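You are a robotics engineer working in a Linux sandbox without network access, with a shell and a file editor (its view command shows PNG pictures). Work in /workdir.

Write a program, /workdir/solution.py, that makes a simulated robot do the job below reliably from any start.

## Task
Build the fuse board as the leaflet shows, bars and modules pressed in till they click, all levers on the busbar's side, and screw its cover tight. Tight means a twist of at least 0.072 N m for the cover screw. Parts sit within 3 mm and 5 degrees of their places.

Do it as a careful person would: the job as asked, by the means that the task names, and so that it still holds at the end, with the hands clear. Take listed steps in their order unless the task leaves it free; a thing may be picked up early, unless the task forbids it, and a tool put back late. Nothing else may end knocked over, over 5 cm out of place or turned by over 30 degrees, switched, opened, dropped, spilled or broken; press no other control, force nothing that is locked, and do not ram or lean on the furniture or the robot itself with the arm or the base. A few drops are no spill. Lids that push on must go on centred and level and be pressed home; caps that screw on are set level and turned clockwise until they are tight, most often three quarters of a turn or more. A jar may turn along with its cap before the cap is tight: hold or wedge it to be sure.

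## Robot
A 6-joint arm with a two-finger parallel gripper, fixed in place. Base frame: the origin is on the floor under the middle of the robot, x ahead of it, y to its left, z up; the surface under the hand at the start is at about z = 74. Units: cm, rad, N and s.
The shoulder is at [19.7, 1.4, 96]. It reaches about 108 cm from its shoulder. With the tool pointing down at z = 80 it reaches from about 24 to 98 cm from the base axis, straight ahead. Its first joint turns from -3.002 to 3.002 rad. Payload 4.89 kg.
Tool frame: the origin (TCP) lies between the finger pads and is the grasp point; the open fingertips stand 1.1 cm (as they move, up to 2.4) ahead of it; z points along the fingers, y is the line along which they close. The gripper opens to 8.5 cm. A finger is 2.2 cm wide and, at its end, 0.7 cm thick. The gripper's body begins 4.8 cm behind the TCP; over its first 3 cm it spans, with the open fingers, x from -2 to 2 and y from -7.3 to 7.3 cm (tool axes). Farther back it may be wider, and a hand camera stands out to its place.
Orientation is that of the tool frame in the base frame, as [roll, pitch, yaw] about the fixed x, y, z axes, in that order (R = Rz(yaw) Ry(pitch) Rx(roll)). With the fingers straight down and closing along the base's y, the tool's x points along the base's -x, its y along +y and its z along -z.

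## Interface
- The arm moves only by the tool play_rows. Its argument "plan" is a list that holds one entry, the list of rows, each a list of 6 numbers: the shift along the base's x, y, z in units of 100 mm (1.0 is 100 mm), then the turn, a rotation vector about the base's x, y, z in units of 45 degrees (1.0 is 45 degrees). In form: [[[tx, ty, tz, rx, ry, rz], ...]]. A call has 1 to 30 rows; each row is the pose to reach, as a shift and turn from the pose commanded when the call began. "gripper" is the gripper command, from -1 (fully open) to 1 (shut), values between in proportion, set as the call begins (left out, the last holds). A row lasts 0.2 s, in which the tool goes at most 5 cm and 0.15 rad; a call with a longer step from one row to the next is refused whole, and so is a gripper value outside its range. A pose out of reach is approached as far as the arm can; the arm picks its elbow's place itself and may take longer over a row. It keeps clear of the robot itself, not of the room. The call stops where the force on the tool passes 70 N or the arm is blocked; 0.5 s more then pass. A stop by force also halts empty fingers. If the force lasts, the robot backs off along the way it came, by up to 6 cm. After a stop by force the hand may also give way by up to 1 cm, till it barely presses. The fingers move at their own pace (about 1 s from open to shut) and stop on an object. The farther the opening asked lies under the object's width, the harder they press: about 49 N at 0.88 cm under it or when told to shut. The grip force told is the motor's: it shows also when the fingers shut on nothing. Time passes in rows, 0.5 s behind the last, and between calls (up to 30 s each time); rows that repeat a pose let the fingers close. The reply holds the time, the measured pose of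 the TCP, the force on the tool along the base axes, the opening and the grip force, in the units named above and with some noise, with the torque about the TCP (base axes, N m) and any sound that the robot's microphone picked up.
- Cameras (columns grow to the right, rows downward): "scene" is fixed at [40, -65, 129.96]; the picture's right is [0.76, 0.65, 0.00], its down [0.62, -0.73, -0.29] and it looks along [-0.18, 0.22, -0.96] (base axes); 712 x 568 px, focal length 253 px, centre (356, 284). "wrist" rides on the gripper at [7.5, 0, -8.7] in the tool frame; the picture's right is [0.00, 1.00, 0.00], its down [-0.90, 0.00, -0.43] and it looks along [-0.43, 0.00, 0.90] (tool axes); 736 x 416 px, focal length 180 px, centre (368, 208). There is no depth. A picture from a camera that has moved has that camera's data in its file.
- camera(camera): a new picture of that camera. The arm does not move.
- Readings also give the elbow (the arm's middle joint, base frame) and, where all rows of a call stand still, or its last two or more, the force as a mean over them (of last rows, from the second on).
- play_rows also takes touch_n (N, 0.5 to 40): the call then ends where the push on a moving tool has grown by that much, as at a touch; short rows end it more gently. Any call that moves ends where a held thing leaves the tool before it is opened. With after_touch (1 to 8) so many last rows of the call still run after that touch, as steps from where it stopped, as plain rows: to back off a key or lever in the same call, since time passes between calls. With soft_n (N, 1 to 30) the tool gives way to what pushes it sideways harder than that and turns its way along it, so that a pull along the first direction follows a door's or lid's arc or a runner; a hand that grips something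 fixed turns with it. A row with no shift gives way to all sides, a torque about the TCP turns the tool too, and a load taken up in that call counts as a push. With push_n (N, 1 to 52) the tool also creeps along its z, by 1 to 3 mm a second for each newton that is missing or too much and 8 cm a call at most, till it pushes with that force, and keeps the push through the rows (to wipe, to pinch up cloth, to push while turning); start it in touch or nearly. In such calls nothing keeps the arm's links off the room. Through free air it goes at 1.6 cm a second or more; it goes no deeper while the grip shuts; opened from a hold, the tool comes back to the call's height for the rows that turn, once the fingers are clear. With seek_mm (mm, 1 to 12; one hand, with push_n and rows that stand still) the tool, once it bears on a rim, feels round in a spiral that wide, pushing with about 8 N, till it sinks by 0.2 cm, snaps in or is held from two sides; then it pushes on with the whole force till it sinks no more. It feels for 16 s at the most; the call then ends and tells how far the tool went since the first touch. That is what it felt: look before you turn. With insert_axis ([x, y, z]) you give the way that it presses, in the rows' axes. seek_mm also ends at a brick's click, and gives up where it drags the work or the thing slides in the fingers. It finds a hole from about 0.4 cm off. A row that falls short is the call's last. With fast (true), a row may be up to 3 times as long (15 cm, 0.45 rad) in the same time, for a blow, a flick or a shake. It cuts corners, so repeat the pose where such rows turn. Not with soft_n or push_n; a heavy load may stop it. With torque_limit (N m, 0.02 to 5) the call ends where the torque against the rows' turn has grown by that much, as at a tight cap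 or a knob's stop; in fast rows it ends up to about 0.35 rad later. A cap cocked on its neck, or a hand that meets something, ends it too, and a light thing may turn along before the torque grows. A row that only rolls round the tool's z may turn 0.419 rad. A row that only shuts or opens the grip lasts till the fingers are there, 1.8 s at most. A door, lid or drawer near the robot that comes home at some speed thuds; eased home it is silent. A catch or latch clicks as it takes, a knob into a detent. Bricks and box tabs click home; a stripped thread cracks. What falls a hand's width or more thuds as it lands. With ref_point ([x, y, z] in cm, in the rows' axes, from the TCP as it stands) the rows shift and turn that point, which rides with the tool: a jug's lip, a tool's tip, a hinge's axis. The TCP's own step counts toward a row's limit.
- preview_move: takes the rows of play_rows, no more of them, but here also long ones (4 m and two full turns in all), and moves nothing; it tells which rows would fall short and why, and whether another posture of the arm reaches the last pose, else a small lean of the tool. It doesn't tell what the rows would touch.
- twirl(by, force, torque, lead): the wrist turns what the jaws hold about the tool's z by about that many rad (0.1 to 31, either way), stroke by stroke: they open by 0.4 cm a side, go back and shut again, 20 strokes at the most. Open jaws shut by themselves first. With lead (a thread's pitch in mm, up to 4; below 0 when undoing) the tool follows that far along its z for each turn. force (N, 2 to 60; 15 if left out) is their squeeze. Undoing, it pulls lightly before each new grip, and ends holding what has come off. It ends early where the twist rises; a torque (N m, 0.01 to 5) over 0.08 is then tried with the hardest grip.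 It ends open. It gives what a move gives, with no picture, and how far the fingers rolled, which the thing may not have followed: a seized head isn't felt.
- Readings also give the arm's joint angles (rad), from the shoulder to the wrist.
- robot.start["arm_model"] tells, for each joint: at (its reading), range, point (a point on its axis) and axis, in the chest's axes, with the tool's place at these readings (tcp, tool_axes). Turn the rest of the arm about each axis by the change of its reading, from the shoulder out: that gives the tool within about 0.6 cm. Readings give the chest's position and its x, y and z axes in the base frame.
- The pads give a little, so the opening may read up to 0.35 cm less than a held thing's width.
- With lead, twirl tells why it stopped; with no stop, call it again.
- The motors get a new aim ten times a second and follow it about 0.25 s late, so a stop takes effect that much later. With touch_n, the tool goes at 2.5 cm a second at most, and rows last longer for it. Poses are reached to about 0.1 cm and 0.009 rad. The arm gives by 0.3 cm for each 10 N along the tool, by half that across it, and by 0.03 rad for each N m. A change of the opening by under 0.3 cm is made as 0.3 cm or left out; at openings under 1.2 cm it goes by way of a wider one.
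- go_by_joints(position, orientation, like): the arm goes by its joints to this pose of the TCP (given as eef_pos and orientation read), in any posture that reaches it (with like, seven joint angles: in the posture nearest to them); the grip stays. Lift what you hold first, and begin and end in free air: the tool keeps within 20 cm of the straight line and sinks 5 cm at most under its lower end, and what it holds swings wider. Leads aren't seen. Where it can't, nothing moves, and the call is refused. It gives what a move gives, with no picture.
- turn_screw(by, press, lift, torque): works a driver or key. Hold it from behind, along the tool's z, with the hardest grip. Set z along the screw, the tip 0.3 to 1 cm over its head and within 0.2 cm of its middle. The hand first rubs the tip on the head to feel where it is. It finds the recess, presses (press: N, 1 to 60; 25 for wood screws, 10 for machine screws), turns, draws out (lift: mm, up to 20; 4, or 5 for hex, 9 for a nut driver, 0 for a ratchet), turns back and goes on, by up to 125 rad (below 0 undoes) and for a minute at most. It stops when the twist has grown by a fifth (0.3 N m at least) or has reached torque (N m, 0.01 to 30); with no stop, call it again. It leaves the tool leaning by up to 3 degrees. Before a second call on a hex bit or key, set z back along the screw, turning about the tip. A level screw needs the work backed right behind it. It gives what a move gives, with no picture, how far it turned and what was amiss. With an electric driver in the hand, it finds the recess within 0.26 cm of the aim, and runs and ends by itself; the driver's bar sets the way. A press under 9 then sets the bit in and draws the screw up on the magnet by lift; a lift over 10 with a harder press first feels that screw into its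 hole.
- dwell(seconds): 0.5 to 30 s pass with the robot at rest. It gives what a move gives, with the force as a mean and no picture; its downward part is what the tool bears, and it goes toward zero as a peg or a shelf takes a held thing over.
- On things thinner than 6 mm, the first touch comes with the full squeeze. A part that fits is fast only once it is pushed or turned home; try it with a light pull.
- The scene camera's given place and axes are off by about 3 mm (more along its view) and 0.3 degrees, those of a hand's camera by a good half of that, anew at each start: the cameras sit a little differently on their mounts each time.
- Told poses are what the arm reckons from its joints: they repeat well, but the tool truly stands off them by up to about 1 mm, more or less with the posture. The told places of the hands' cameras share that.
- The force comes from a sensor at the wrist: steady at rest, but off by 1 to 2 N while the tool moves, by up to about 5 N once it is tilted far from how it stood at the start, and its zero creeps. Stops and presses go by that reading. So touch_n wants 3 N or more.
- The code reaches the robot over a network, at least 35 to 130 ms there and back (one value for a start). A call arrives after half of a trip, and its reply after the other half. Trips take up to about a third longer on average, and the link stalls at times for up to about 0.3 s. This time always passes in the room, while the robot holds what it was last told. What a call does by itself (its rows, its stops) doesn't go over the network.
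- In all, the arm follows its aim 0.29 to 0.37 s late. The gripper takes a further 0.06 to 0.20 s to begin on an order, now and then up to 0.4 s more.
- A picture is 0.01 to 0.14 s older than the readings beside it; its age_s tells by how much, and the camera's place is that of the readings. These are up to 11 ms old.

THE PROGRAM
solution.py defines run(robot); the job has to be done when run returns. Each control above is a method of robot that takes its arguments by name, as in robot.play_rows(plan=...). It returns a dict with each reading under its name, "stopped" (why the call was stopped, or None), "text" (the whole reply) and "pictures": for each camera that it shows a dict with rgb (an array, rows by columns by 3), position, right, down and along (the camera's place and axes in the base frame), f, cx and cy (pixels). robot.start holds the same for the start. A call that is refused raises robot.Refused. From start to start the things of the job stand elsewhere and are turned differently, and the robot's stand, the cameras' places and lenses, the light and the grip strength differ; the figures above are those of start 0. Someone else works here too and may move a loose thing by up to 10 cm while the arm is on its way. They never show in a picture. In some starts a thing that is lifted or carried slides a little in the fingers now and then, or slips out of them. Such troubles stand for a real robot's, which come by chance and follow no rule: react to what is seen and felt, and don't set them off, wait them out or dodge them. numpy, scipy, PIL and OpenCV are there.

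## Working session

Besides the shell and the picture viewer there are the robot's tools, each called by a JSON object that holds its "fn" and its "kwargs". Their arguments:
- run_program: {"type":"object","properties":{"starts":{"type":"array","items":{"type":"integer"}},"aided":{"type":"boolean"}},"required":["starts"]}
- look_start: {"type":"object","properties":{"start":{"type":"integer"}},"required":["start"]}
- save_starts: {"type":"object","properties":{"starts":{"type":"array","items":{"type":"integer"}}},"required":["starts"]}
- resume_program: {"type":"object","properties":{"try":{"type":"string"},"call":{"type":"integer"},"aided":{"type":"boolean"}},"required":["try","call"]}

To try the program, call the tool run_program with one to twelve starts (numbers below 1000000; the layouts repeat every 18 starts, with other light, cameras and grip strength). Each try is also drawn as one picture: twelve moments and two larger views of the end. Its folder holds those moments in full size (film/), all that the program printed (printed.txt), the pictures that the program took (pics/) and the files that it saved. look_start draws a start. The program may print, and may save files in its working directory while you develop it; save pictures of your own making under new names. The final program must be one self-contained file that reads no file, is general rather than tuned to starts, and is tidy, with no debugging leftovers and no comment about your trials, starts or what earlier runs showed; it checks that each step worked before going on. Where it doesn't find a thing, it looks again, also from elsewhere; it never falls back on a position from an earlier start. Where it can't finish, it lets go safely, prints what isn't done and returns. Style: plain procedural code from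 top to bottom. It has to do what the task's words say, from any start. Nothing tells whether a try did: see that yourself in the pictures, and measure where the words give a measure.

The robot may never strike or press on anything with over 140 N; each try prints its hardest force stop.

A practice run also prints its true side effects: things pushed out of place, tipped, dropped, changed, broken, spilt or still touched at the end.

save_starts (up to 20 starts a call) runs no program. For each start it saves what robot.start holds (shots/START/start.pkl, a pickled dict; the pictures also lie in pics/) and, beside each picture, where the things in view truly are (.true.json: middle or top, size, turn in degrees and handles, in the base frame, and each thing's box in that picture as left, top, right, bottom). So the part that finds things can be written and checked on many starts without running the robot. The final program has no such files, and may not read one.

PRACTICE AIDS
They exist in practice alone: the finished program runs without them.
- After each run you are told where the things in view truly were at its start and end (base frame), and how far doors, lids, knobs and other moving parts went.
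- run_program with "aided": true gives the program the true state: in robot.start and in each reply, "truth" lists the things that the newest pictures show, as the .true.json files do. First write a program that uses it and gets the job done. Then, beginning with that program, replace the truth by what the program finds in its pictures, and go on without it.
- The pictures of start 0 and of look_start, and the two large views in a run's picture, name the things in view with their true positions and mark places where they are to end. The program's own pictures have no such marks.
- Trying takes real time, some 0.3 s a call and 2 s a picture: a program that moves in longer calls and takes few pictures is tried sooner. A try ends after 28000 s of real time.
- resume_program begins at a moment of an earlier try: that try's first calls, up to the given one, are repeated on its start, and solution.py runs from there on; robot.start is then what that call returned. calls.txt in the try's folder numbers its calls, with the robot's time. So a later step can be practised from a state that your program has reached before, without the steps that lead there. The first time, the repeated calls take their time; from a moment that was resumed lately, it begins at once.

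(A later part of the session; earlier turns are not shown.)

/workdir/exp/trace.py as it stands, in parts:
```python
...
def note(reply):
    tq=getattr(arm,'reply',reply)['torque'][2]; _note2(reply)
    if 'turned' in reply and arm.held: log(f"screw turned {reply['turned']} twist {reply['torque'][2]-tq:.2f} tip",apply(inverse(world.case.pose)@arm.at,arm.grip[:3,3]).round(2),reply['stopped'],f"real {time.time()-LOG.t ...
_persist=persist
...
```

{"fn": "run_program", "kwargs": {"starts": [130,136,140,126,128,135], "aided": true}}

```text
start 130: the program ran to its end; ended at 3736 s after 1466 calls; force stops 0; side effects: none; picture: runs/049_start130/film.png
truly, at the start (base frame, cm): fuse board case middle [65.4, -38.3, 77.7], turned -134.0 degrees; cable entry middle [45.1, -35.2, 75.7], turned -117.0 degrees; cable entry middle [52.3, -23.3, 75.7], turned 178.0 degrees; fuse board cover middle [91.9, -19.6, 75.3], turned -138.0 degrees; earth bar middle [19.9, -64.3, 74.6], turned 5.0 degrees; neutral bar middle [55.7, -77.4, 74.6], turned -55.0 degrees; busbar middle [33.8, -48.7, 74.6], turned -159.0 degrees; main switch middle [52.5, -53.6, 77.9], turned 52.0 degrees; earth leakage switch middle [58.4, -67.5, 75.8], turned -57.0 degrees; orange lever breaker middle [29.8, -67.5, 77.9], turned -132.0 degrees; orange lever breaker middle [48.0, -58.6, 77.9], turned -134.0 degrees; blue lever breaker middle [41.2, -58.2, 77.9], turned -132.0 degrees; blue lever breaker middle [36.8, -76.9, 77.9], turned -101.0 degrees; green lever breaker middle [45.3, -67.8, 77.9], turned -140.0 degrees; green lever breaker middle [34.3, -63.4, 77.9], turned -131.0 degrees; blanking module middle [58.2, -17.7, 74.9], turned -130.0 degrees
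truly, at the end (base frame, cm): fuse board case middle [65.4, -38.2, 77.7], turned -134.0 degrees; cable entry middle [44.5, -39.3, 74.7], turned -132.0 degrees; cable entry middle [52.3, -23.3, 75.7], turned 178.0 degrees; fuse board cover middle [65.4, -38.3, 81.9], turned -134.0 degrees; earth bar middle [19.9, -64.3, 74.6], turned 5.0 degrees; neutral bar middle [55.7, -77.4, 74.6], turned -55.0 degrees; busbar middle [33.8, -48.7, 74.6], turned -159.0 degrees; main switch middle [51.9, -54.3, 77.9], turned 56.0 degrees; earth leakage switch middle [58.4, -67.5, 75.8], turned -57.0 degrees; orange lever breaker middle [29.8, -67.5, 77.9], turned -132.0 degrees; orange lever breaker middle [48.0, -58.6, 77.9], turned -134.0 degrees; blue lever breaker middle [41.2, -58.2, 77.9], turned -132.0 degrees; blue lever breaker middle [36.8, -76.9, 77.9], turned -101.0 degrees; green lever breaker middle [45.3, -67.8, 77.9], turned -140.0 degrees; green lever breaker middle [34.3, -63.4, 77.9], turned -131.0 degrees; blanking module middle [58.2, -17.7, 74.9], turned -130.0 degrees
Trouble: the screw slipped out of the fingers.
did g
did clear_driver
Trouble: the fingers missed the screwdriver.
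Trouble: the screwdriver slipped out of the fingers.
Trouble: the screwdriver slipped out of the fingers.
Trouble: the fingers missed the screwdriver.
did clear_driver
did clear_driver
left 0

start 136: the program crashed; ended at 3836 s after 1576 calls; force stops 0; side effects: none; picture: runs/049_start136/film.png
truly, at the start (base frame, cm): fuse board case middle [60.8, -51.4, 77.7], turned -135.0 degrees; cable entry middle [47.9, -38.5, 75.7], turned 27.0 degrees; cable entry middle [62.3, -21.9, 75.7], turned -119.0 degrees; fuse board cover middle [88.6, -28.7, 75.3], turned -149.0 degrees; earth bar middle [32.5, -57.8, 74.6], turned -44.0 degrees; neutral bar middle [17.4, -80.5, 74.6], turned 101.0 degrees; busbar middle [40.0, -37.0, 74.6], turned 46.0 degrees; main switch middle [41.9, -62.4, 77.9], turned -147.0 degrees; earth leakage switch middle [49.4, -84.5, 75.8], turned 163.0 degrees; orange lever breaker middle [27.3, -75.7, 77.9], turned -143.0 degrees; orange lever breaker middle [49.8, -70.4, 77.9], turned -125.0 degrees; blue lever breaker middle [38.0, -66.8, 77.9], turned -140.0 degrees; blue lever breaker middle [27.5, -82.0, 77.9], turned -137.0 degrees; green lever breaker middle [42.1, -86.4, 77.9], turned -130.0 degrees; green lever breaker middle [28.3, -68.9, 77.9], turned -111.0 degrees; blanking module middle [56.4, -30.9, 74.9], turned -118.0 degrees
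truly, at the end (base frame, cm): fuse board case middle [60.8, -51.5, 77.7], turned -135.0 degrees; cable entry middle [46.5, -36.5, 74.7], turned 42.0 degrees; cable entry middle [62.3, -21.9, 75.7], turned -119.0 degrees; fuse board cover middle [60.7, -51.6, 81.9], turned -135.0 degrees; earth bar middle [32.5, -57.8, 74.6], turned -44.0 degrees; neutral bar middle [17.4, -80.5, 74.6], turned 101.0 degrees; busbar middle [40.0, -37.0, 74.6], turned 46.0 degrees; main switch middle [41.9, -62.4, 77.9], turned -147.0 degrees; earth leakage switch middle [49.4, -84.5, 75.8], turned 163.0 degrees; orange lever breaker middle [27.3, -75.7, 77.9], turned -143.0 degrees; orange lever breaker middle [49.8, -70.4, 77.9], turned -125.0 degrees; blue lever breaker middle [38.0, -66.8, 77.9], turned -140.0 degrees; blue lever breaker middle [27.5, -82.0, 77.9], turned -137.0 degrees; green lever breaker middle [42.1, -86.4, 77.9], turned -130.0 degrees; green lever breaker middle [28.3, -68.9, 77.9], turned -111.0 degrees; blanking module middle [56.5, -30.7, 74.9], turned -121.0 degrees
did g
Trouble: the fingers missed the screwdriver.
Trouble: the fingers missed the screwdriver.
Trouble: the screwdriver was not found.
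did clear_driver
did clear_driver
Traceback (most recent call last):
  File "solution.py", line 2299, in run
    while jobs and persist(*jobs[0]):
                   ~~~~~~~^^^^^^^^^^
  File "solution.py", line 2248, in persist
    return _persist(job2,*d)
  File "solution.py", line 2142, in persist
    job(*details)
    ~~~^^^^^^^^^^
  File "solution.py", line 2246, in job2
    try: return job(*d)
                ~~~^^^^
  File "solution.py", line 2277, in drop_driver
    if not any(t.kind is DRIVER for t in world.things): raise SystemError('driver lost')
                                                        ^^^^^^^^^^^^^^^^^^^^^^^^^^^^^^^^
SystemError: driver lost

start 140: the program crashed; ended at 2678 s after 901 calls; force stops 0; side effects: fb driver on the floor; picture: runs/049_start140/film.png
truly, at the start (base frame, cm): fuse board case middle [65.4, -34.2, 77.7], turned 135.0 degrees; cable entry middle [35.1, -32.8, 75.7], turned 60.0 degrees; cable entry middle [61.3, -7.1, 75.7], turned -155.0 degrees; fuse board cover middle [87.6, -13.4, 75.3], turned -127.0 degrees; earth bar middle [50.0, -54.0, 74.6], turned -44.0 degrees; neutral bar middle [20.4, -68.5, 74.6], turned -151.0 degrees; busbar middle [41.8, -41.9, 74.6], turned 154.0 degrees; main switch middle [49.9, -69.5, 75.8], turned -52.0 degrees; earth leakage switch middle [28.0, -75.4, 75.8], turned -92.0 degrees; orange lever breaker middle [22.1, -48.8, 77.9], turned -114.0 degrees; orange lever breaker middle [56.8, -49.6, 77.9], turned -144.0 degrees; blue lever breaker middle [42.5, -53.3, 77.9], turned -147.0 degrees; blue lever breaker middle [43.4, -77.4, 77.9], turned -170.0 degrees; green lever breaker middle [39.1, -65.2, 77.9], turned -134.0 degrees; green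 lever breaker middle [32.3, -47.2, 77.9], turned -116.0 degrees; blanking module middle [55.1, -12.4, 77.5], turned -154.0 degrees
truly, at the end (base frame, cm): fuse board case middle [64.9, -34.3, 77.7], turned 136.0 degrees; cable entry middle [35.1, -32.8, 75.7], turned 60.0 degrees; cable entry middle [61.3, -7.1, 75.7], turned -155.0 degrees; fuse board cover middle [64.8, -34.2, 81.9], turned 136.0 degrees; earth bar middle [50.0, -54.0, 74.6], turned -44.0 degrees; neutral bar middle [20.4, -68.5, 74.6], turned -151.0 degrees; busbar middle [41.8, -41.9, 74.6], turned 154.0 degrees; main switch middle [49.9, -69.5, 75.8], turned -52.0 degrees; earth leakage switch middle [28.0, -75.4, 75.8], turned -92.0 degrees; orange lever breaker middle [22.1, -48.8, 77.9], turned -114.0 degrees; orange lever breaker middle [56.8, -49.6, 77.9], turned -144.0 degrees; blue lever breaker middle [42.5, -53.3, 77.9], turned -147.0 degrees; blue lever breaker middle [43.4, -77.4, 77.9], turned -170.0 degrees; green lever breaker middle [39.2, -65.2, 77.9], turned -134.0 degrees; green lever breaker middle [32.3, -47.2, 77.9], turned -116.0 degrees; blanking module middle [55.1, -12.4, 77.5], turned -154.0 degrees
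Trouble: the screw did not go into its place.
did g
Traceback (most recent call last):
  File "solution.py", line 2299, in run
    while jobs and persist(*jobs[0]):
                   ~~~~~~~^^^^^^^^^^
  File "solution.py", line 2248, in persist
    return _persist(job2,*d)
  File "solution.py", line 2142, in persist
    job(*details)
    ~~~^^^^^^^^^^
  File "solution.py", line 2246, in job2
    try: return job(*d)
                ~~~^^^^
  File "solution.py", line 2277, in drop_driver
    if not any(t.kind is DRIVER for t in world.things): raise SystemError('driver lost')
                                                        ^^^^^^^^^^^^^^^^^^^^^^^^^^^^^^^^
SystemError: driver lost

start 126: the program crashed; ended at 1956 s after 686 calls; force stops 0; side effects: none; picture: runs/049_start126/film.png
truly, at the start (base frame, cm): fuse board case middle [63.1, -48.6, 77.7], turned 126.0 degrees; cable entry middle [54.0, -28.2, 75.7], turned -23.0 degrees; cable entry middle [68.0, -10.4, 75.7], turned 38.0 degrees; fuse board cover middle [85.8, -29.3, 75.3], turned -132.0 degrees; earth bar middle [20.3, -69.7, 74.6], turned 73.0 degrees; neutral bar middle [14.8, -64.8, 74.6], turned 38.0 degrees; busbar middle [45.0, -35.2, 75.3], turned -138.0 degrees; main switch middle [32.8, -51.9, 75.8], turned 105.0 degrees; earth leakage switch middle [32.7, -86.7, 75.8], turned -102.0 degrees; orange lever breaker middle [30.7, -67.8, 77.9], turned -133.0 degrees; orange lever breaker middle [42.9, -59.6, 77.9], turned -122.0 degrees; blue lever breaker middle [52.2, -62.1, 77.9], turned -132.0 degrees; blue lever breaker middle [44.4, -71.5, 77.9], turned -148.0 degrees; green lever breaker middle [48.7, -84.2, 77.9], turned -166.0 degrees; green lever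 breaker middle [37.9, -63.3, 77.9], turned -145.0 degrees; blanking module middle [65.5, -23.0, 74.9], turned 29.0 degrees
truly, at the end (base frame, cm): fuse board case middle [63.2, -48.8, 77.7], turned 125.0 degrees; cable entry middle [54.0, -28.2, 75.7], turned -23.0 degrees; cable entry middle [68.0, -10.4, 75.7], turned 38.0 degrees; fuse board cover middle [63.2, -48.7, 81.9], turned 125.0 degrees; earth bar middle [20.3, -69.7, 74.6], turned 73.0 degrees; neutral bar middle [14.8, -64.8, 74.6], turned 38.0 degrees; busbar middle [45.0, -35.2, 75.3], turned -138.0 degrees; main switch middle [32.8, -51.9, 75.8], turned 105.0 degrees; earth leakage switch middle [32.7, -86.7, 75.8], turned -102.0 degrees; orange lever breaker middle [30.7, -67.8, 77.9], turned -133.0 degrees; orange lever breaker middle [42.9, -59.6, 77.9], turned -122.0 degrees; blue lever breaker middle [52.2, -62.1, 77.9], turned -132.0 degrees; blue lever breaker middle [44.4, -71.5, 77.9], turned -148.0 degrees; green lever breaker middle [48.7, -84.2, 77.9], turned -166.0 degrees; green lever breaker middle [37.9, -63.3, 77.9], turned -145.0 degrees; blanking module middle [65.5, -23.0, 74.9], turned 29.0 degrees
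did g
Traceback (most recent call last):
  File "solution.py", line 2299, in run
    while jobs and persist(*jobs[0]):
                   ~~~~~~~^^^^^^^^^^
  File "solution.py", line 2248, in persist
    return _persist(job2,*d)
  File "solution.py", line 2142, in persist
    job(*details)
    ~~~^^^^^^^^^^
  File "solution.py", line 2246, in job2
    try: return job(*d)
                ~~~^^^^
  File "solution.py", line 2277, in drop_driver
    if not any(t.kind is DRIVER for t in world.things): raise SystemError('driver lost')
                                                        ^^^^^^^^^^^^^^^^^^^^^^^^^^^^^^^^
SystemError: driver lost

start 128: the program crashed; ended at 3322 s after 1021 calls; force stops 0; side effects: none; picture: runs/049_start128/film.png
truly, at the start (base frame, cm): fuse board case middle [63.9, -38.5, 77.7], turned -133.0 degrees; cable entry middle [34.4, -46.6, 75.7], turned 12.0 degrees; cable entry middle [51.2, -20.2, 75.7], turned 1.0 degrees; fuse board cover middle [96.1, -17.0, 75.3], turned 54.0 degrees; earth bar middle [17.2, -58.2, 74.6], turned 129.0 degrees; neutral bar middle [30.1, -58.3, 74.6], turned -112.0 degrees; busbar middle [51.2, -27.1, 75.3], turned -130.0 degrees; main switch middle [46.1, -52.7, 75.8], turned 174.0 degrees; earth leakage switch middle [56.2, -74.1, 75.8], turned 39.0 degrees; orange lever breaker middle [25.5, -63.8, 77.9], turned -139.0 degrees; orange lever breaker middle [54.6, -60.5, 77.9], turned -102.0 degrees; blue lever breaker middle [38.3, -54.4, 77.9], turned -137.0 degrees; blue lever breaker middle [37.8, -75.2, 77.9], turned -103.0 degrees; green lever breaker middle [44.1, -65.6, 77.9], turned -137.0 degrees; green lever breaker middle [40.1, -68.3, 77.9], turned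 -131.0 degrees; blanking module middle [63.8, -16.1, 74.9], turned -166.0 degrees
truly, at the end (base frame, cm): fuse board case middle [63.9, -38.5, 77.7], turned -133.0 degrees; cable entry middle [34.4, -46.6, 75.7], turned 12.0 degrees; cable entry middle [51.2, -20.2, 75.7], turned 1.0 degrees; fuse board cover middle [64.0, -38.5, 81.9], turned -133.0 degrees; earth bar middle [17.2, -58.2, 74.6], turned 129.0 degrees; neutral bar middle [30.1, -58.3, 74.6], turned -112.0 degrees; busbar middle [51.2, -27.1, 75.3], turned -130.0 degrees; main switch middle [45.8, -53.0, 75.8], turned 174.0 degrees; earth leakage switch middle [56.2, -74.1, 75.8], turned 39.0 degrees; orange lever breaker middle [25.5, -63.8, 77.9], turned -139.0 degrees; orange lever breaker middle [54.6, -60.5, 77.9], turned -102.0 degrees; blue lever breaker middle [38.3, -54.4, 77.9], turned -137.0 degrees; blue lever breaker middle [37.8, -75.2, 77.9], turned -103.0 degrees; green lever breaker middle [44.1, -65.6, 77.9], turned -137.0 degrees; green lever breaker middle [40.1, -68.3, 77.9], turned -131.0 degrees; blanking module middle [63.8, -16.1, 74.9], turned -166.0 degrees
did g
Trouble: the fingers missed the screwdriver.
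Trouble: the fingers did not get down beside the screwdriver.
did clear_driver
Traceback (most recent call last):
  File "solution.py", line 2299, in run
    while jobs and persist(*jobs[0]):
                   ~~~~~~~^^^^^^^^^^
  File "solution.py", line 2248, in persist
    return _persist(job2,*d)
  File "solution.py", line 2142, in persist
    job(*details)
    ~~~^^^^^^^^^^
  File "solution.py", line 2245, in job2
    if time.time()-LOG.t0>getattr(LOG,"limit",8000) or getattr(LOG,'lost',0)>=2: raise SystemError('gave up (debug)')
                                                                                 ^^^^^^^^^^^^^^^^^^^^^^^^^^^^^^^^^^^^
SystemError: gave up (debug)

start 135: the program ran to its end; ended at 1844 s after 943 calls; force stops 1, the hardest at 70 N; side effects: none; picture: runs/049_start135/film.png
truly, at the start (base frame, cm): fuse board case middle [63.3, -44.6, 77.7], turned -138.0 degrees; cable entry middle [60.2, -26.4, 75.7], turned -112.0 degrees; cable entry middle [52.8, -23.8, 75.7], turned 43.0 degrees; fuse board cover middle [85.0, -21.8, 75.3], turned -129.0 degrees; earth bar middle [28.8, -47.6, 74.6], turned -24.0 degrees; neutral bar middle [40.1, -93.4, 74.6], turned 98.0 degrees; busbar middle [42.0, -38.0, 74.6], turned 86.0 degrees; main switch middle [14.9, -68.1, 75.8], turned 15.0 degrees; earth leakage switch middle [20.0, -55.0, 75.8], turned 124.0 degrees; orange lever breaker middle [29.3, -65.6, 77.9], turned -135.0 degrees; orange lever breaker middle [50.4, -61.0, 77.9], turned -139.0 degrees; blue lever breaker middle [35.3, -57.3, 77.9], turned -120.0 degrees; blue lever breaker middle [28.2, -70.9, 77.9], turned -129.0 degrees; green lever breaker middle [38.6, -73.1, 77.9], turned -114.0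 degrees; green lever breaker middle [32.4, -61.8, 77.9], turned -137.0 degrees; blanking module middle [62.9, -7.2, 74.9], turned 98.0 degrees
truly, at the end (base frame, cm): fuse board case middle [64.1, -43.9, 77.7], turned -138.0 degrees; cable entry middle [60.2, -26.4, 75.7], turned -112.0 degrees; cable entry middle [52.8, -23.8, 75.7], turned 43.0 degrees; fuse board cover middle [64.0, -44.4, 82.5], turned -140.0 degrees; earth bar middle [28.8, -47.6, 74.6], turned -24.0 degrees; neutral bar middle [40.1, -93.4, 74.6], turned 98.0 degrees; busbar middle [42.0, -38.0, 74.6], turned 86.0 degrees; main switch middle [14.9, -68.1, 75.8], turned 15.0 degrees; earth leakage switch middle [20.0, -55.0, 75.8], turned 124.0 degrees; orange lever breaker middle [29.3, -65.6, 77.9], turned -135.0 degrees; orange lever breaker middle [50.4, -61.0, 77.9], turned -139.0 degrees; blue lever breaker middle [35.3, -57.3, 77.9], turned -120.0 degrees; blue lever breaker middle [28.2, -70.9, 77.9], turned -129.0 degrees; green lever breaker middle [38.6, -73.1, 77.9], turned -114.0 degrees; green lever breaker middle [32.4, -61.8, 77.9], turned -137.0 degrees; blanking module middle [62.9, -7.2, 74.9], turned 98.0 degrees
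Trouble: the fingers missed the screw.
Trouble: the screw does not stand in its hole.
Trouble: the screw did not go into its place.
Trouble: the screw did not go into its place.
Trouble: the case is no longer where it was seen.
Trouble: the screw did not go into its place.
Trouble: the screw did not go into its place.
Trouble: the case is no longer where it was seen.
Trouble: the case is no longer where it was seen.
Trouble: the case is no longer where it was seen.
left 16
```

```bash
cd /workdir; ./lg 049_start135 60 330 150 | head -90
```

```text
 61 refit cover True 0.76 view 26 moved [-0.07 0.01] 0.0 err [0.04 0.06 0. ] tyaw -129.0 tilt 0
 68 pick cover w 6.81 grip 46.7
 70 grip [0.62, 0.64] view 27 changed [ 0.09 0.05 -0. ] 0.0 err [ 0.02 -0.05 0.08] tyaw -137.0 tilt 0
 70 refit case True 0.76 view 27 moved [ 0. -0.01] 0.0 err [ 0.05 -0.06 0. ] tyaw -138.0 tilt 0
 75 tap 0.06 at [-0.02 -0.02 6.66] F [ 0. -0.1 0.3]
 82 press False z 9.41
 82 seat cover h -0.22 off [0. 0.01]
 86 install DONE cover t 216 real 288 cpu 51 mem 332
 95 album 4 True [0.7, 0.7] view 31 moved [0.02 0.04] 0.2 err [ 0.07 -0.02 0. ] tyaw -138.0 tilt 0
 97 confirm screw True view 32 [ 58.61 -17.93 74.42] yaw 16.0 up [-0.99 0. 0.17] 
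 97 plan screw last True w 0.8 back [-0.33 -0. 0.94] open 1.4/1.4 to [ 54.77 -52.55 82.7 ] yaw -17.3 up [0. 0. 1.] q [-1.1 0.6 1.7 2.5 1.3 -0.8]
 100 refit screw True 0.49 view 33 moved [0. 0.] 0.0 
 106 touch 0.3 over aim; z 2.09 F [ 1.5 -1.5 2.2]
 110 pick TROUBLE the fingers missed the screw
 110 set_screw TROUBLE the fingers missed the screw
 111 recover done
 113 album 1 True [0.77, 0.77] view 34 moved [0. 0.01] 0.1 err [ 0.08 -0.01 0. ] tyaw -138.0 tilt 0
 117 touch 0.46 over aim; z 10.11 F [0.1 0.3 0.7]
 121 touch 0.47 over aim; z 10.12 F [-0.2 0.3 0.7]
 123 head_height 0.01
 125 confirm screw False view 35 [ 58.61 -17.93 74.42] yaw 16.0 up [-0.99 0. 0.17] 
 131 confirm screw True view 38 [ 63.28 -15.67 74.42] yaw 16.0 up [-0.99 0. 0.17] 
 131 find_again screw True astray False [-19. -21.6 0.3] tilt 80
 131 plan screw last False w 0.8 back [-0.99 -0. 0.17] open 2.4/2.4 to [90.84 -3.56 74.42] yaw -105.0 up [-0.99 0. 0.17] q [-0.2 1.1 0.9 2. 1.6 1.6]
 134 refit screw True 0.59 view 39 moved [0. 0.] 0.0 
 140 touch 0.3 over aim; z 2.4 F [-0.1 0.9 0.7]
 143 pick screw w 0.89 grip 32.6
 146 grip [0.63, 0.59] view 40 changed [0. 0. 0.] 0.0 
 150 touch 0.63 over aim; z 2.53 F [0. 0.8 1. ]
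 157 confirm screw True view 41 [90.92 -3.45 74.42] yaw -104.0 up [-0.99 0. 0.17] 
 157 plan screw last True w 0.8 back [-0.28 -0. 0.96] open 2.4/1.4 to [ 54.77 -52.54 82.7 ] yaw -62.3 up [0. 0. 1.] q [-1. 0.6 1.7 2.6 1.6 0.1]
 160 refit screw True 0.59 view 42 moved [0. 0.] 0.0 
 166 touch 0.34 over aim; z 2.05 F [-0.5 2.1 -0.6]
 169 pick screw w 0.89 grip 34.5
 171 grip [] view 43 changed [0. 0. 0.] 0.0 
 171 refit case True 0.74 view 43 moved [0.01 0.04] 0.0 err [0.09 0.03 0. ] tyaw -138.0 tilt 0
 176 tap -0.33 at [11.79 -0.02 8.37] F [ 0.2 -0.5 1.9]
 176 seat screw h -0.33 off [ 0.08 -0.02]
 178 . [ 53.89 -51.82 84.79] F [-1.56 -2.11 4.83] w 1.41 stopped in row 1: the force on the tool passed its limit at 70 N (the readings are from after
 185 touch 0.61 over aim; z 10.26 F [0.1 0.1 0.6]
 189 touch 0.72 over aim; z 10.37 F [-0.3 0.4 1.1]
 191 head_height 0.11
 191 set_screw TROUBLE the screw does not stand in its hole
 192 recover done
 194 album 1 True [0.39, 0.39] view 44 moved [0.74 0.63] 0.6 err [ 0.02 -0.04 0. ] tyaw -138.0 tilt 0
 198 touch 0.62 over aim; z 10.27 F [ 0.4 -0.1 1.3]
 202 touch 0.74 over aim; z 10.39 F [0.4 0.4 1.3]
 204 head_height 0.12
 206 confirm screw True view 45 [75.17 5.81 74.42] yaw 20.0 up [-0.99 0. 0.17] 
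 206 plan screw last False w 0.8 back [-0.99 -0. 0.17] open 2.4/2.4 to [ 65.58 -18.99 74.42] yaw 0.0 up [-0.99 0. 0.17] q [-0.5 0.6 1.8 2.4 1.6 -0.5]
 209 refit screw True 0.23 view 46 moved [0. 0.] 0.0 
 215 touch 0.32 over aim; z 2.42 F [0.2 0.3 0.4]
 218 pick screw w 0.89 grip 35.4
 220 grip [0.23] view 47 changed [0. 0. 0.] 0.0 
 224 touch 0.58 over aim; z 2.48 F [0.2 0.5 0.2]
 231 confirm screw True view 48 [ 65.63 -18.92 74.42] yaw 0.0 up [-0.99 0. 0.17] 
 231 plan screw last True w 0.8 back [-0.28 -0. 0.96] open 2.4/1.4 to [ 55.43 -51.77 82.7 ] yaw 27.0 up [0. 0. 1.] q [-1.1 0.7 1.5 2.2 1.3 -1.6]
 234 refit screw True 0.52 view 49 moved [0. 0.] 0.0 
 240 touch 0.28 over aim; z 1.99 F [ 0.6 -1.3 1.8]
 243 pick screw w 0.89 grip 32.2
 245 grip [0.38, 0.52] view 50 changed [0. 0. 0.] 0.0 
 245 refit case True 0.42 view 50 moved [-0.1 0. ] 0.5 err [-0.07 -0.04 0. ] tyaw -138.0 tilt 0
 249 tap 0.54 at [11.73 -0.04 9.24] F [-0.1 1.3 0.3]
 252 tap 0.54 at [11.66 -0.15 9.24] F [0. 1.1 0.6]
 256 tap 0.55 at [11.65 0.12 9.25] F [-0.5 1.1 0.6]
 259 tap 0.52 at [11.81 -0.04 9.22] F [0.1 1.2 0.6]
 262 tap 0.51 at [11.76 0.15 9.21] F [-0.6 1.2 0.9]
 265 tap 0.53 at [11.59 0. 9.23] F [-0.2 0.7 0.3]
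```

```bash
cd /workdir; for s in 130 136 140 126 128; do echo == $s; sed 's/  */ /g' runs/049_start$s*/log.txt | awk '/put_back DONE/{exit} {print}' | grep "find_tip\|screw turned\|head_height\|seat \|TROUBLE\|tighten DONE" | sed 's/find_tip tip//; s/screw turned/T/; s/view.*//; s/None real.*//;s/real.*//' | cut -c1-90 | paste -sd'|' ; done
```

```text
== 130
 105 seat cover h -0.12 off [-0.02 -0.02]| 168 seat screw h -0.33 off [-0.05 0.11]| 182 head_height 0.88| 211 put TROUBLE the screw slipped out of the fingers| 211 set_screw TROUBLE the screw slipped out of the fingers| 234 head_height 0.01| 280 seat screw h -0.21 off [-0.01 0.03]| 294 head_height 0.88| 355  [ 8.66 0.13 16.14] lean 30.5 len 17.06 w 3.36 | 371  [ 0.1 0.14 18.13] lean 0.3 len 16.68 w 3.23 | 376 T 12.706 twist -0.03 tip [11.78 -0.25 8.54] | 381 T 13.753 twist 0.01 tip [11.8 -0.29 8.45] | 385 T 10.978 twist -0.25 tip [11.59 -0.06 7.76] the twist has grown | 404  [ 0.19 0.04 18.12] lean 0.6 len 16.68 w 3.21 | 409 T 1.763 twist -0.02 tip [-11.44 -0.53 8.1 ] | 414 T 16.354 twist -0.03 tip [-11.89 0.37 8.54] | 417 T 13.753 twist -0.01 tip [-11.8 0.32 8.31] | 420 T 7.173 twist -0.21 tip [-11.7 0.23 7.71] the twist has grown | 448  [ 0.16 0.08 18.03] lean 0.5 len 16.58 w 3.32 | 466  [ 8.77 0.1 15.98] lean 31.1 len 16.97 w 3.32 | 490 head_height 0.41| 500 head_height 0.37| 500 tighten DONE t 1546 
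== 136
 77 seat cover h -0.27 off [0.01 0.03]| 138 seat screw h -0.39 off [-0.08 0.02]| 152 head_height 0.87| 213 seat screw h -0.40 off [-0.13 0.06]| 227 head_height 0.91| 286  [ 8.52 0.35 15.95] lean 30.4 len 16.82 w 3.36 | 302  [ 0.11 0.03 18.06] lean 0.4 len 16.62 w 3.28 | 307 T 8.43 twist -0.01 tip [ 1.153e+01 -1.000e-02 8.590e+00] | 310 T 0.541 twist 0.01 tip [11.56 -0.03 8.6 ] | 314 T 14.102 twist 0.00 tip [11.57 -0.11 8.4 ] | 317 T 11.798 twist 0.01 tip [11.67 0.12 7.75] the twist has grown | 335  [2.300e-01 1.000e-02 1.804e+01] lean 0.8 len 16.59 w 3.21 | 340 T 14.992 twist -0.03 tip [-11.91 -0.15 8.58] | 345 T 12.357 twist 0.00 tip [-11.87 -0.13 8.49] | 348 T 10.42 twist 0.01 tip [-11.82 -0.12 7.73] the twist has grown | 369  [ 0.24 0.02 18. ] lean 0.8 len 16.56 w 3.21 | 389  [ 8.38 0.05 15.67] lean 30.5 len 16.50 w 3.21 | 415 head_height 0.40| 428 head_height 0.42| 428 tighten DONE t 1388 
== 140
 78 seat cover h -0.06 off [-0.03 0.02]| 141 seat screw h -0.32 off [-0.08 -0.09]| 155 head_height 0.87| 302 seat TROUBLE the screw did not go into its place| 302 set_screw TROUBLE the screw did not go into its place| 328 head_height 0.06| 350 tap TROUBLE the screw slipped out of the fingers| 350 seat TROUBLE the screw slipped out of the fingers| 364 head_height 0.87| 422  [ 8.47 0.5 16.03] lean 30.2 len 16.87 w 3.35 | 441  [ 0.69 -0.02 18.18] lean 2.4 len 16.74 w 3.28 | 458  [ 0.12 -0.07 18.19] lean 0.4 len 16.75 w 3.28 | 463 T 13.701 twist -0.02 tip [1.179e+01 1.000e-02 8.640e+00] | 468 T 2.583 twist -0.01 tip [11.6 -0.34 8. ] the bit has left its recess | 472 T 12.444 twist -0.01 tip [13.02 0.65 8.1 ] | 475 T 15.254 twist -0.01 tip [12.83 0.06 8.15] it turns freely and follows no thread | 480 T 0.0 twist 0.01 tip [12.1 0.02 7.63] the bit has found no recess | 502  [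 0.5 0.02 18.16] lean 1.7 len 16.72 w 3.2 | 521  [ 0.28 0.04 18.17] lean 1.0 len 16.72 w 3.2 | 526 T 14.207 twist -0.02 tip [11.69 -0.1 8.34] | 529 T 5.341 twist -0.02 tip [11.61 -0.09 7.75] the twist has grown | 553  [ 0.37 0.06 18.14] lean 1.3 len 16.70 w 3.2 | 576  [ 0.27 0.03 18.14] lean 0.9 len 16.70 w 3.2 | 583 T 0.524 twist -0.02 tip [-11.74 -0.22 8.72] | 586 T 14.032 twist -0.02 tip [-11.68 -0.19 8.55] | 589 T 12.305 twist -0.01 tip [-11.73 -0.26 8.44] | 592 T 1.745 twist 0.00 tip [-11.71 -0.19 8.37] | 595 T 8.517 twist -0.02 tip [-11.87 -0.17 7.76] the twist has grown | 617  [ 0.2 0.12 18.12] lean 0.7 len 16.68 w 3.2 | 633  [ 8.65 0.02 15.62] lean 31.4 len 16.60 w 3.17 | 657 head_height 0.37| 668 head_height 0.39| 668 tighten DONE t 2171 
== 126
 83 seat cover h -0.24 off [-0.07 0. ]| 145 seat screw h -0.29 off [-0.01 -0.14]| 159 head_height 0.86| 216 seat screw h -0.28 off [-0.02 -0.04]| 230 head_height 0.87| 291  [ 8.55 0.05 15.98] lean 30.5 len 16.86 w 3.34 | 307  [ 0.15 -0.05 18.06] lean 0.5 len 16.62 w 3.19 | 312 T 12.462 twist -0.01 tip [11.85 -0.12 8.57] | 315 T 13.858 twist 0.00 tip [11.89 -0.17 8.38] | 318 T 11.711 twist -0.01 tip [11.77 -0.06 7.74] the twist has grown | 340  [ 0.29 0.04 18.01] lean 1.0 len 16.57 w 3.19 | 345 T 14.032 twist -0.01 tip [-11.58 -0.14 8.57] | 349 T 12.287 twist -0.02 tip [-11.68 -0.13 8.39] | 352 T 10.734 twist -0.22 tip [-11.75 -0.03 7.75] the twist has grown | 377  [ 1.19 0.23 18.31] lean 4.0 len 16.91 w 3.19 | 395  [8.280e+00 1.000e-02 1.601e+01] lean 29.6 len 16.75 w 3.15 | 412  [ 8.57 0.04 15.82] lean 30.8 len 16.73 w 3.15 | 435 head_height 0.40| 446 head_height 0.38| 446 tighten DONE t 1437 
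== 128
 89 seat cover h -0.25 off [ 0.01 -0. ]| 148 seat screw h -0.29 off [0.01 0. ]| 162 head_height 0.88| 216 seat screw h -0.27 off [-0.01 0.07]| 230 head_height 0.86| 291  [ 8.6 -0.07 15.87] lean 30.8 len 16.79 w 3.37 | 308  [-0.03 -0.09 17.95] lean -0.1 len 16.51 w 3.23 | 314 T 14.277 twist -0.01 tip [11.71 -0.21 8.58] | 317 T 12.654 twist -0.01 tip [11.72 -0.18 8.67] | 321 T 8.604 twist -0.03 tip [11.75 -0.23 9.12] | 326 T 0.297 twist -0.03 tip [11.84 -0.04 8.43] the twist has grown | 347  [ 0.09 0. 18.62] lean 0.3 len 17.17 w 3.19 | 369  [ 0.03 -0.04 18.63] lean 0.1 len 17.18 w 3.19 | 388  [-0.25 1.11 18.75] lean -0.8 len 17.34 w 3.19 | 407  [ 0.69 0.17 18.97] lean 2.3 len 17.53 w 3.19 | 422 T 8.43 twist 0.01 tip [-11.48 -0.08 8.62] | 427 T 14.085 twist -0.01 tip [-11.47 0. 8.51] | 430 T 1.588 twist 0.00 tip [-11.33 0.11 8.91] | 434 T 0.0 twist 0.00 tip [-11.59 0.22 8.59] the bit has found no recess | 456  [ 0.41 -0. 19.31] lean 1.3 len 17.87 w 3.19 | 477  [-0.04 0.28 19.13] lean -0.1 len 17.69 w 3.19 | 498  [-0.09 0.4 19.09] lean -0.3 len 17.65 w 3.19 | 514  [-0.22 0.6 19.05] lean -0.7 len 17.62 w 3.19 | 527 T 16.703 twist 0.01 tip [-10.06 -1.48 8.19] it turns freely and follows no thread | 532 T 0.0 twist -0.02 tip [-11.8 -0.22 7.69] the bit has found no recess | 553  [ 0.42 0.34 19.03] lean 1.4 len 17.60 w 3.19 | 570  [ 0.08 0.5 18.97] lean 0.3 len 17.53 w 3.19 | 588  [-0.05 0.57 18.96] lean -0.2 len 17.52 w 3.19 | 608  [-0.07 0.55 18.94] lean -0.2 len 17.51 w 3.19 | 624 T 4.381 twist -0.01 tip [-11.68 0.22 8.09] the bit has found no recess | 629 T 1.623 twist -0.01 tip [-11.79 0.21 7.77] the twist has grown | 651  [ 0.57 0.11 19.34] lean 1.8 len 17.91 w 3.19 | 673  [ 8.25 -0.3 16.8 ] lean 28.2 len 17.44 w 3.19 | 691  [ 9.34 0.04 16.26] lean 32.2 len 17.51 w 3.19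 | 708  [ 8.97 0.21 16.56] lean 30.7 len 17.58 w 3.19 | 740 head_height 0.39| 752 head_height 0.41| 752 tighten DONE t 2519 
```

```bash
cd /workdir; for s in 130 136 140 126 128; do echo == $s; sed 's/  */ /g' runs/049_start$s*/log.txt | awk '/DROP/{on=1} on{print}' | grep "DROP\| any \|TROUBLE\|find_again\|pinch\|nudge\|CLEARED\|confirm screwdriver True" | grep -v "rescue TROUBLE" | sed 's/screwdriver/drv/; s/TROUBLE the//; s/view [0-9]*//; s/up \[.*\]//' | cut -c1-100 | head -32 ; done
```

```text
== 130
 579 DROP 2.8 -6.2 3.4
 595 any 1 drv case 4 score 0.15 [ 7.6 -20.4 1.6] tilt 90 
 603 any 2 drv bench 4 score 0.20 [ 7.3 -19.9 1.5] tilt 90 
 605 find_again drv True astray True [ 7.3 -19.9 1.5] tilt 90
 615 pinch drv cost 0.7 open 5.0 lean 0 h -0.21 w 2.72
 632 confirm drv True  [ 79.57 -24.88 74.54] yaw 87.4  
 632 CLEARED
 645 confirm drv True  [ 80.12 -24.87 74.54] yaw 89.3  
 669 confirm drv True  [92.16 2.83 74.54] yaw -106.6  
 682 DROP 6.3 -0.2 3.0
 698 any 3 drv case 4 score 0.08 [16.8 0.1 2.6] tilt 95 
 706 any 4 drv bench 4 score 0.19 [16.9 -0.1 1.4] tilt 89 
 708 find_again drv True astray True [16.9 -0.1 1.4] tilt 89
 722 pinch  fingers missed the drv
 732 any 5 drv case 4 score 0.12 [16.5 0.9 1.9] tilt 89 
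 740 any 6 drv bench 4 score 0.25 [16.6 1.2 1.4] tilt 82 
 742 find_again drv True astray True [16.6 1.2 1.4] tilt 82
 753 pinch drv cost 4.7 open 4.3 lean 60 h -0.17 w 2.65
 771 any 7 drv case 4 score 0.05 [16.9 0.7 2.4] tilt 79 
 779 any 8 drv bench 4 score 0.15 [17.8 -1. 1.8] tilt 91 
 779 find_again drv True astray True [17.8 -1. 1.8] tilt 91
 789 pinch drv cost 3.5 open 5.0 lean 45 h -0.18 w 2.65
 806 any 9 drv case 4 score 0.05 [16.3 -0.2 3.3] tilt 101 
 814 any 10 drv bench 4 score 0.11 [17.8 -1.4 1.5] tilt 88 
 828 any 11 drv bench 4 score 0.12 [16.5 -7.5 1.8] tilt 92 
 836 any 12 drv bench 4 score 0.07 [16.7 -7.4 1.4] tilt 89 
 935 any 13 drv bench 4 score 0.14 [17.9 -1.8 1.4] tilt 82 
 943 any 14 drv bench 4 score 0.16 [ 16.4 -10.7 1.6] tilt 91 
 943 find_again drv True astray True [ 16.4 -10.7 1.6] tilt 91
 952 any 15 cable entry case 4 score 0.09 [17.5 -6.9 3.4] tilt 114 err [ 3.86 -7.25 2.69] tyaw -132.
 972 any 16 cable entry bench 4 score 0.09 [19. -7. 2.4] tilt 157 err [ 2.76 -8.27 1.69] tyaw -132.0
1085 any 17 cable entry bench 2 score 0.05 [-39.2 11.6 2. ] tilt 35 err [48.24 5.65 0.32] tyaw 178.0
== 136
 504 DROP -6.3 7.9 3.7
 520 any 1 drv case 4 score 0.44 [-11.1 1.2 9.2] tilt 84 
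 529 any 2 drv bench 4 score 0.06 [-18.8 -2.4 2.1] tilt 79 
 537 any 3 drv bench 2 score 0.09 [-13.5 -6.8 9.6] tilt 129 
 545 any 4 drv bench 4 score 0.05 [-18.6 -2.7 2.2] tilt 77 
 631 any 5 drv bench 2 score -0.00 [-29.4 -5.3 8.7] tilt 137 
 639 any 6 drv bench 4 score -0.01 [-9.4 1.2 5. ] tilt 91 
 648 any 7 drv case 4 score 0.43 [-11.1 1.4 9.1] tilt 83 
 654 any 8 drv bench 3 score 0.07 [-18.5 -2.5 2.5] tilt 76 
 654 find_again drv True astray True [-18.5 -2.5 2.5] tilt 76
 668 pinch  fingers missed the drv
 678 any 9 drv case 4 score 0.45 [-11.1 1.2 9.1] tilt 84 
 687 any 10 drv bench 4 score 0.07 [-18.7 -2.5 1.9] tilt 79 
 699 any 11 drv bench 4 score 0.00 [-4.9 -5.2 5. ] tilt 88 
 787 any 12 drv bench 2 score 0.02 [-30. -3.2 8. ] tilt 133 
 795 any 13 drv bench 4 score -0.01 [-5.4 3.2 4.8] tilt 100 
 804 any 14 drv case 4 score 0.42 [-10.9 1.6 9.4] tilt 84 
 808 any 15 drv bench 2 score 0.07 [-17. -3.4 3. ] tilt 75 
 808 find_again drv True astray True [-17. -3.4 3. ] tilt 75
 823 pinch  fingers missed the drv
 833 any 16 drv case 4 score 0.37 [-11. 1.4 9.2] tilt 82 
 839 any 17 drv bench 3 score 0.06 [-10.8 1.1 6.1] tilt 62 
 851 any 18 drv bench 4 score 0.00 [-1.5 -7.8 5.4] tilt 100 
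 943 any 19 drv bench 2 score 0.01 [-28. -5. 8.3] tilt 135 
 952 any 20 drv bench 4 score -0.01 [-18.5 -3.1 1.9] tilt 79 
 961 any 21 drv case 4 score 0.39 [-11. 1.8 9.1] tilt 80 
 965 any 22 drv bench 2 score 0.03 [-17. -3.5 3.3] tilt 72 
 965 find_again drv False astray True [-17. -3.4 3. ] tilt 75
 976 any 23 drv case 4 score 0.42 [-11.1 1.4 9.1] tilt 84 
 982 any 24 drv bench 3 score 0.06 [-11.5 1.3 6.3] tilt 65 
 996 any 25 drv bench 4 score 0.08 [-19.9 -2.7 4.9] tilt 62 
1004 any 26 drv bench 4 score 0.01 [-17.7 -3.5 2.1] tilt 80 
== 140
 741 DROP 3.4 7.9 3.7
 757 any 1 drv case 4 score 0.01 [-2.4 -5. 4.7] tilt 92 
 769 any 2 drv bench 4 score 0.02 [ 4.4 -13.4 2.4] tilt 80 
 872 any 3 drv bench 2 score 0.09 [-34.3 16.1 3.8] tilt 68 
 872 any 4 drv bench 2 score 0.12 [-34.5 16. 3.1] tilt 73 
 877 any 5 drv bench 2 score -0.03 [ -7.4 -34.1 8.8] tilt 31 
 885 any 6 drv bench 4 score 0.04 [ 3.4 -13. 2.7] tilt 75 
 893 any 7 drv bench 4 score 0.03 [ 4.4 -11.3 2.6] tilt 75 
 902 any 8 drv case 4 score 0.01 [-23.7 6. 7.6] tilt 73 
 902 find_again drv False astray True [ 3.4 7.9 21.7] tilt 0
== 126
 526 DROP 7.8 -0.5 3.2
 542 any 1 drv case 4 score 0.25 [8.1 3.2 9.8] tilt 65 
 550 any 2 drv bench 4 score 0.06 [8. 3. 9.6] tilt 62 
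 564 any 3 drv bench 4 score 0.01 [11.3 14.3 7.9] tilt 38 
 662 any 4 drv bench 2 score 0.00 [ 6.3 -1.2 11.5] tilt 0 
 670 any 5 drv bench 4 score -0.02 [ 7.2 -0.2 10.7] tilt 0 
 679 any 6 drv case 4 score 0.26 [8.2 3.2 9.8] tilt 62 
 687 any 7 drv bench 4 score 0.02 [8. 3. 9.4] tilt 59 
 687 find_again drv False astray True [ 7.8 -0.6 21.2] tilt 0
== 128
 834 DROP 7.7 4.3 3.7
 850 any 1 drv case 4 score 0.13 [16.1 -0.3 2.3] tilt 82 
 858 any 2 drv bench 4 score 0.32 [16.1 -0.1 1.7] tilt 80 
 858 find_again drv True astray True [16.1 -0.1 1.7] tilt 80
 867 nudge drv cost 7.6 by [-0. 4.]
 876 any 3 drv case 4 score 0.12 [16. -0.1 2.2] tilt 80 
 884 any 4 drv bench 4 score 0.32 [16. -0.7 1.8] tilt 80 
 884 find_again drv True astray True [16. -0.7 1.8] tilt 80
 897 pinch  fingers missed the drv
 907 any 5 drv case 4 score 0.09 [15.9 -0.5 2.4] tilt 79 
 915 any 6 drv bench 4 score 0.30 [16.2 0. 1.7] tilt 81 
 915 find_again drv True astray True [16.2 0. 1.7] tilt 81
 924 nudge drv cost 6.2 by [0. 4.]
 933 any 7 drv case 4 score 0.12 [16.1 -0.1 2.3] tilt 80 
 941 any 8 drv bench 4 score 0.38 [16.2 -0.1 1.6] tilt 83 
 941 find_again drv True astray True [16.2 -0.1 1.6] tilt 83
 948 nudge drv cost 5.5 by [0. 4.]
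 957 any 9 drv case 4 score 0.08 [15.9 -0.2 2.8] tilt 75 
 965 any 10 drv bench 4 score 0.28 [16.2 -0.2 1.9] tilt 86 
 965 find_again drv True astray True [16.2 -0.2 1.9] tilt 86
 972 nudge drv cost 3.3 by [-2.1 -2.1]
 981 any 11 drv case 4 score 0.10 [16.1 -0. 1.9] tilt 82 
 989 any 12 drv bench 4 score 0.27 [16.2 -0. 1.4] tilt 85 
 991 find_again drv True astray True [16.2 -0. 1.4] tilt 85
 995 pinch  fingers did not get down beside the drv
1007 pinch drv cost 8.0 open 3.9 lean 30 h -0.19 w 2.09
1022 confirm drv True  [ 88.61 -20.48 74.54] yaw 149.7  
1022 CLEARED
```

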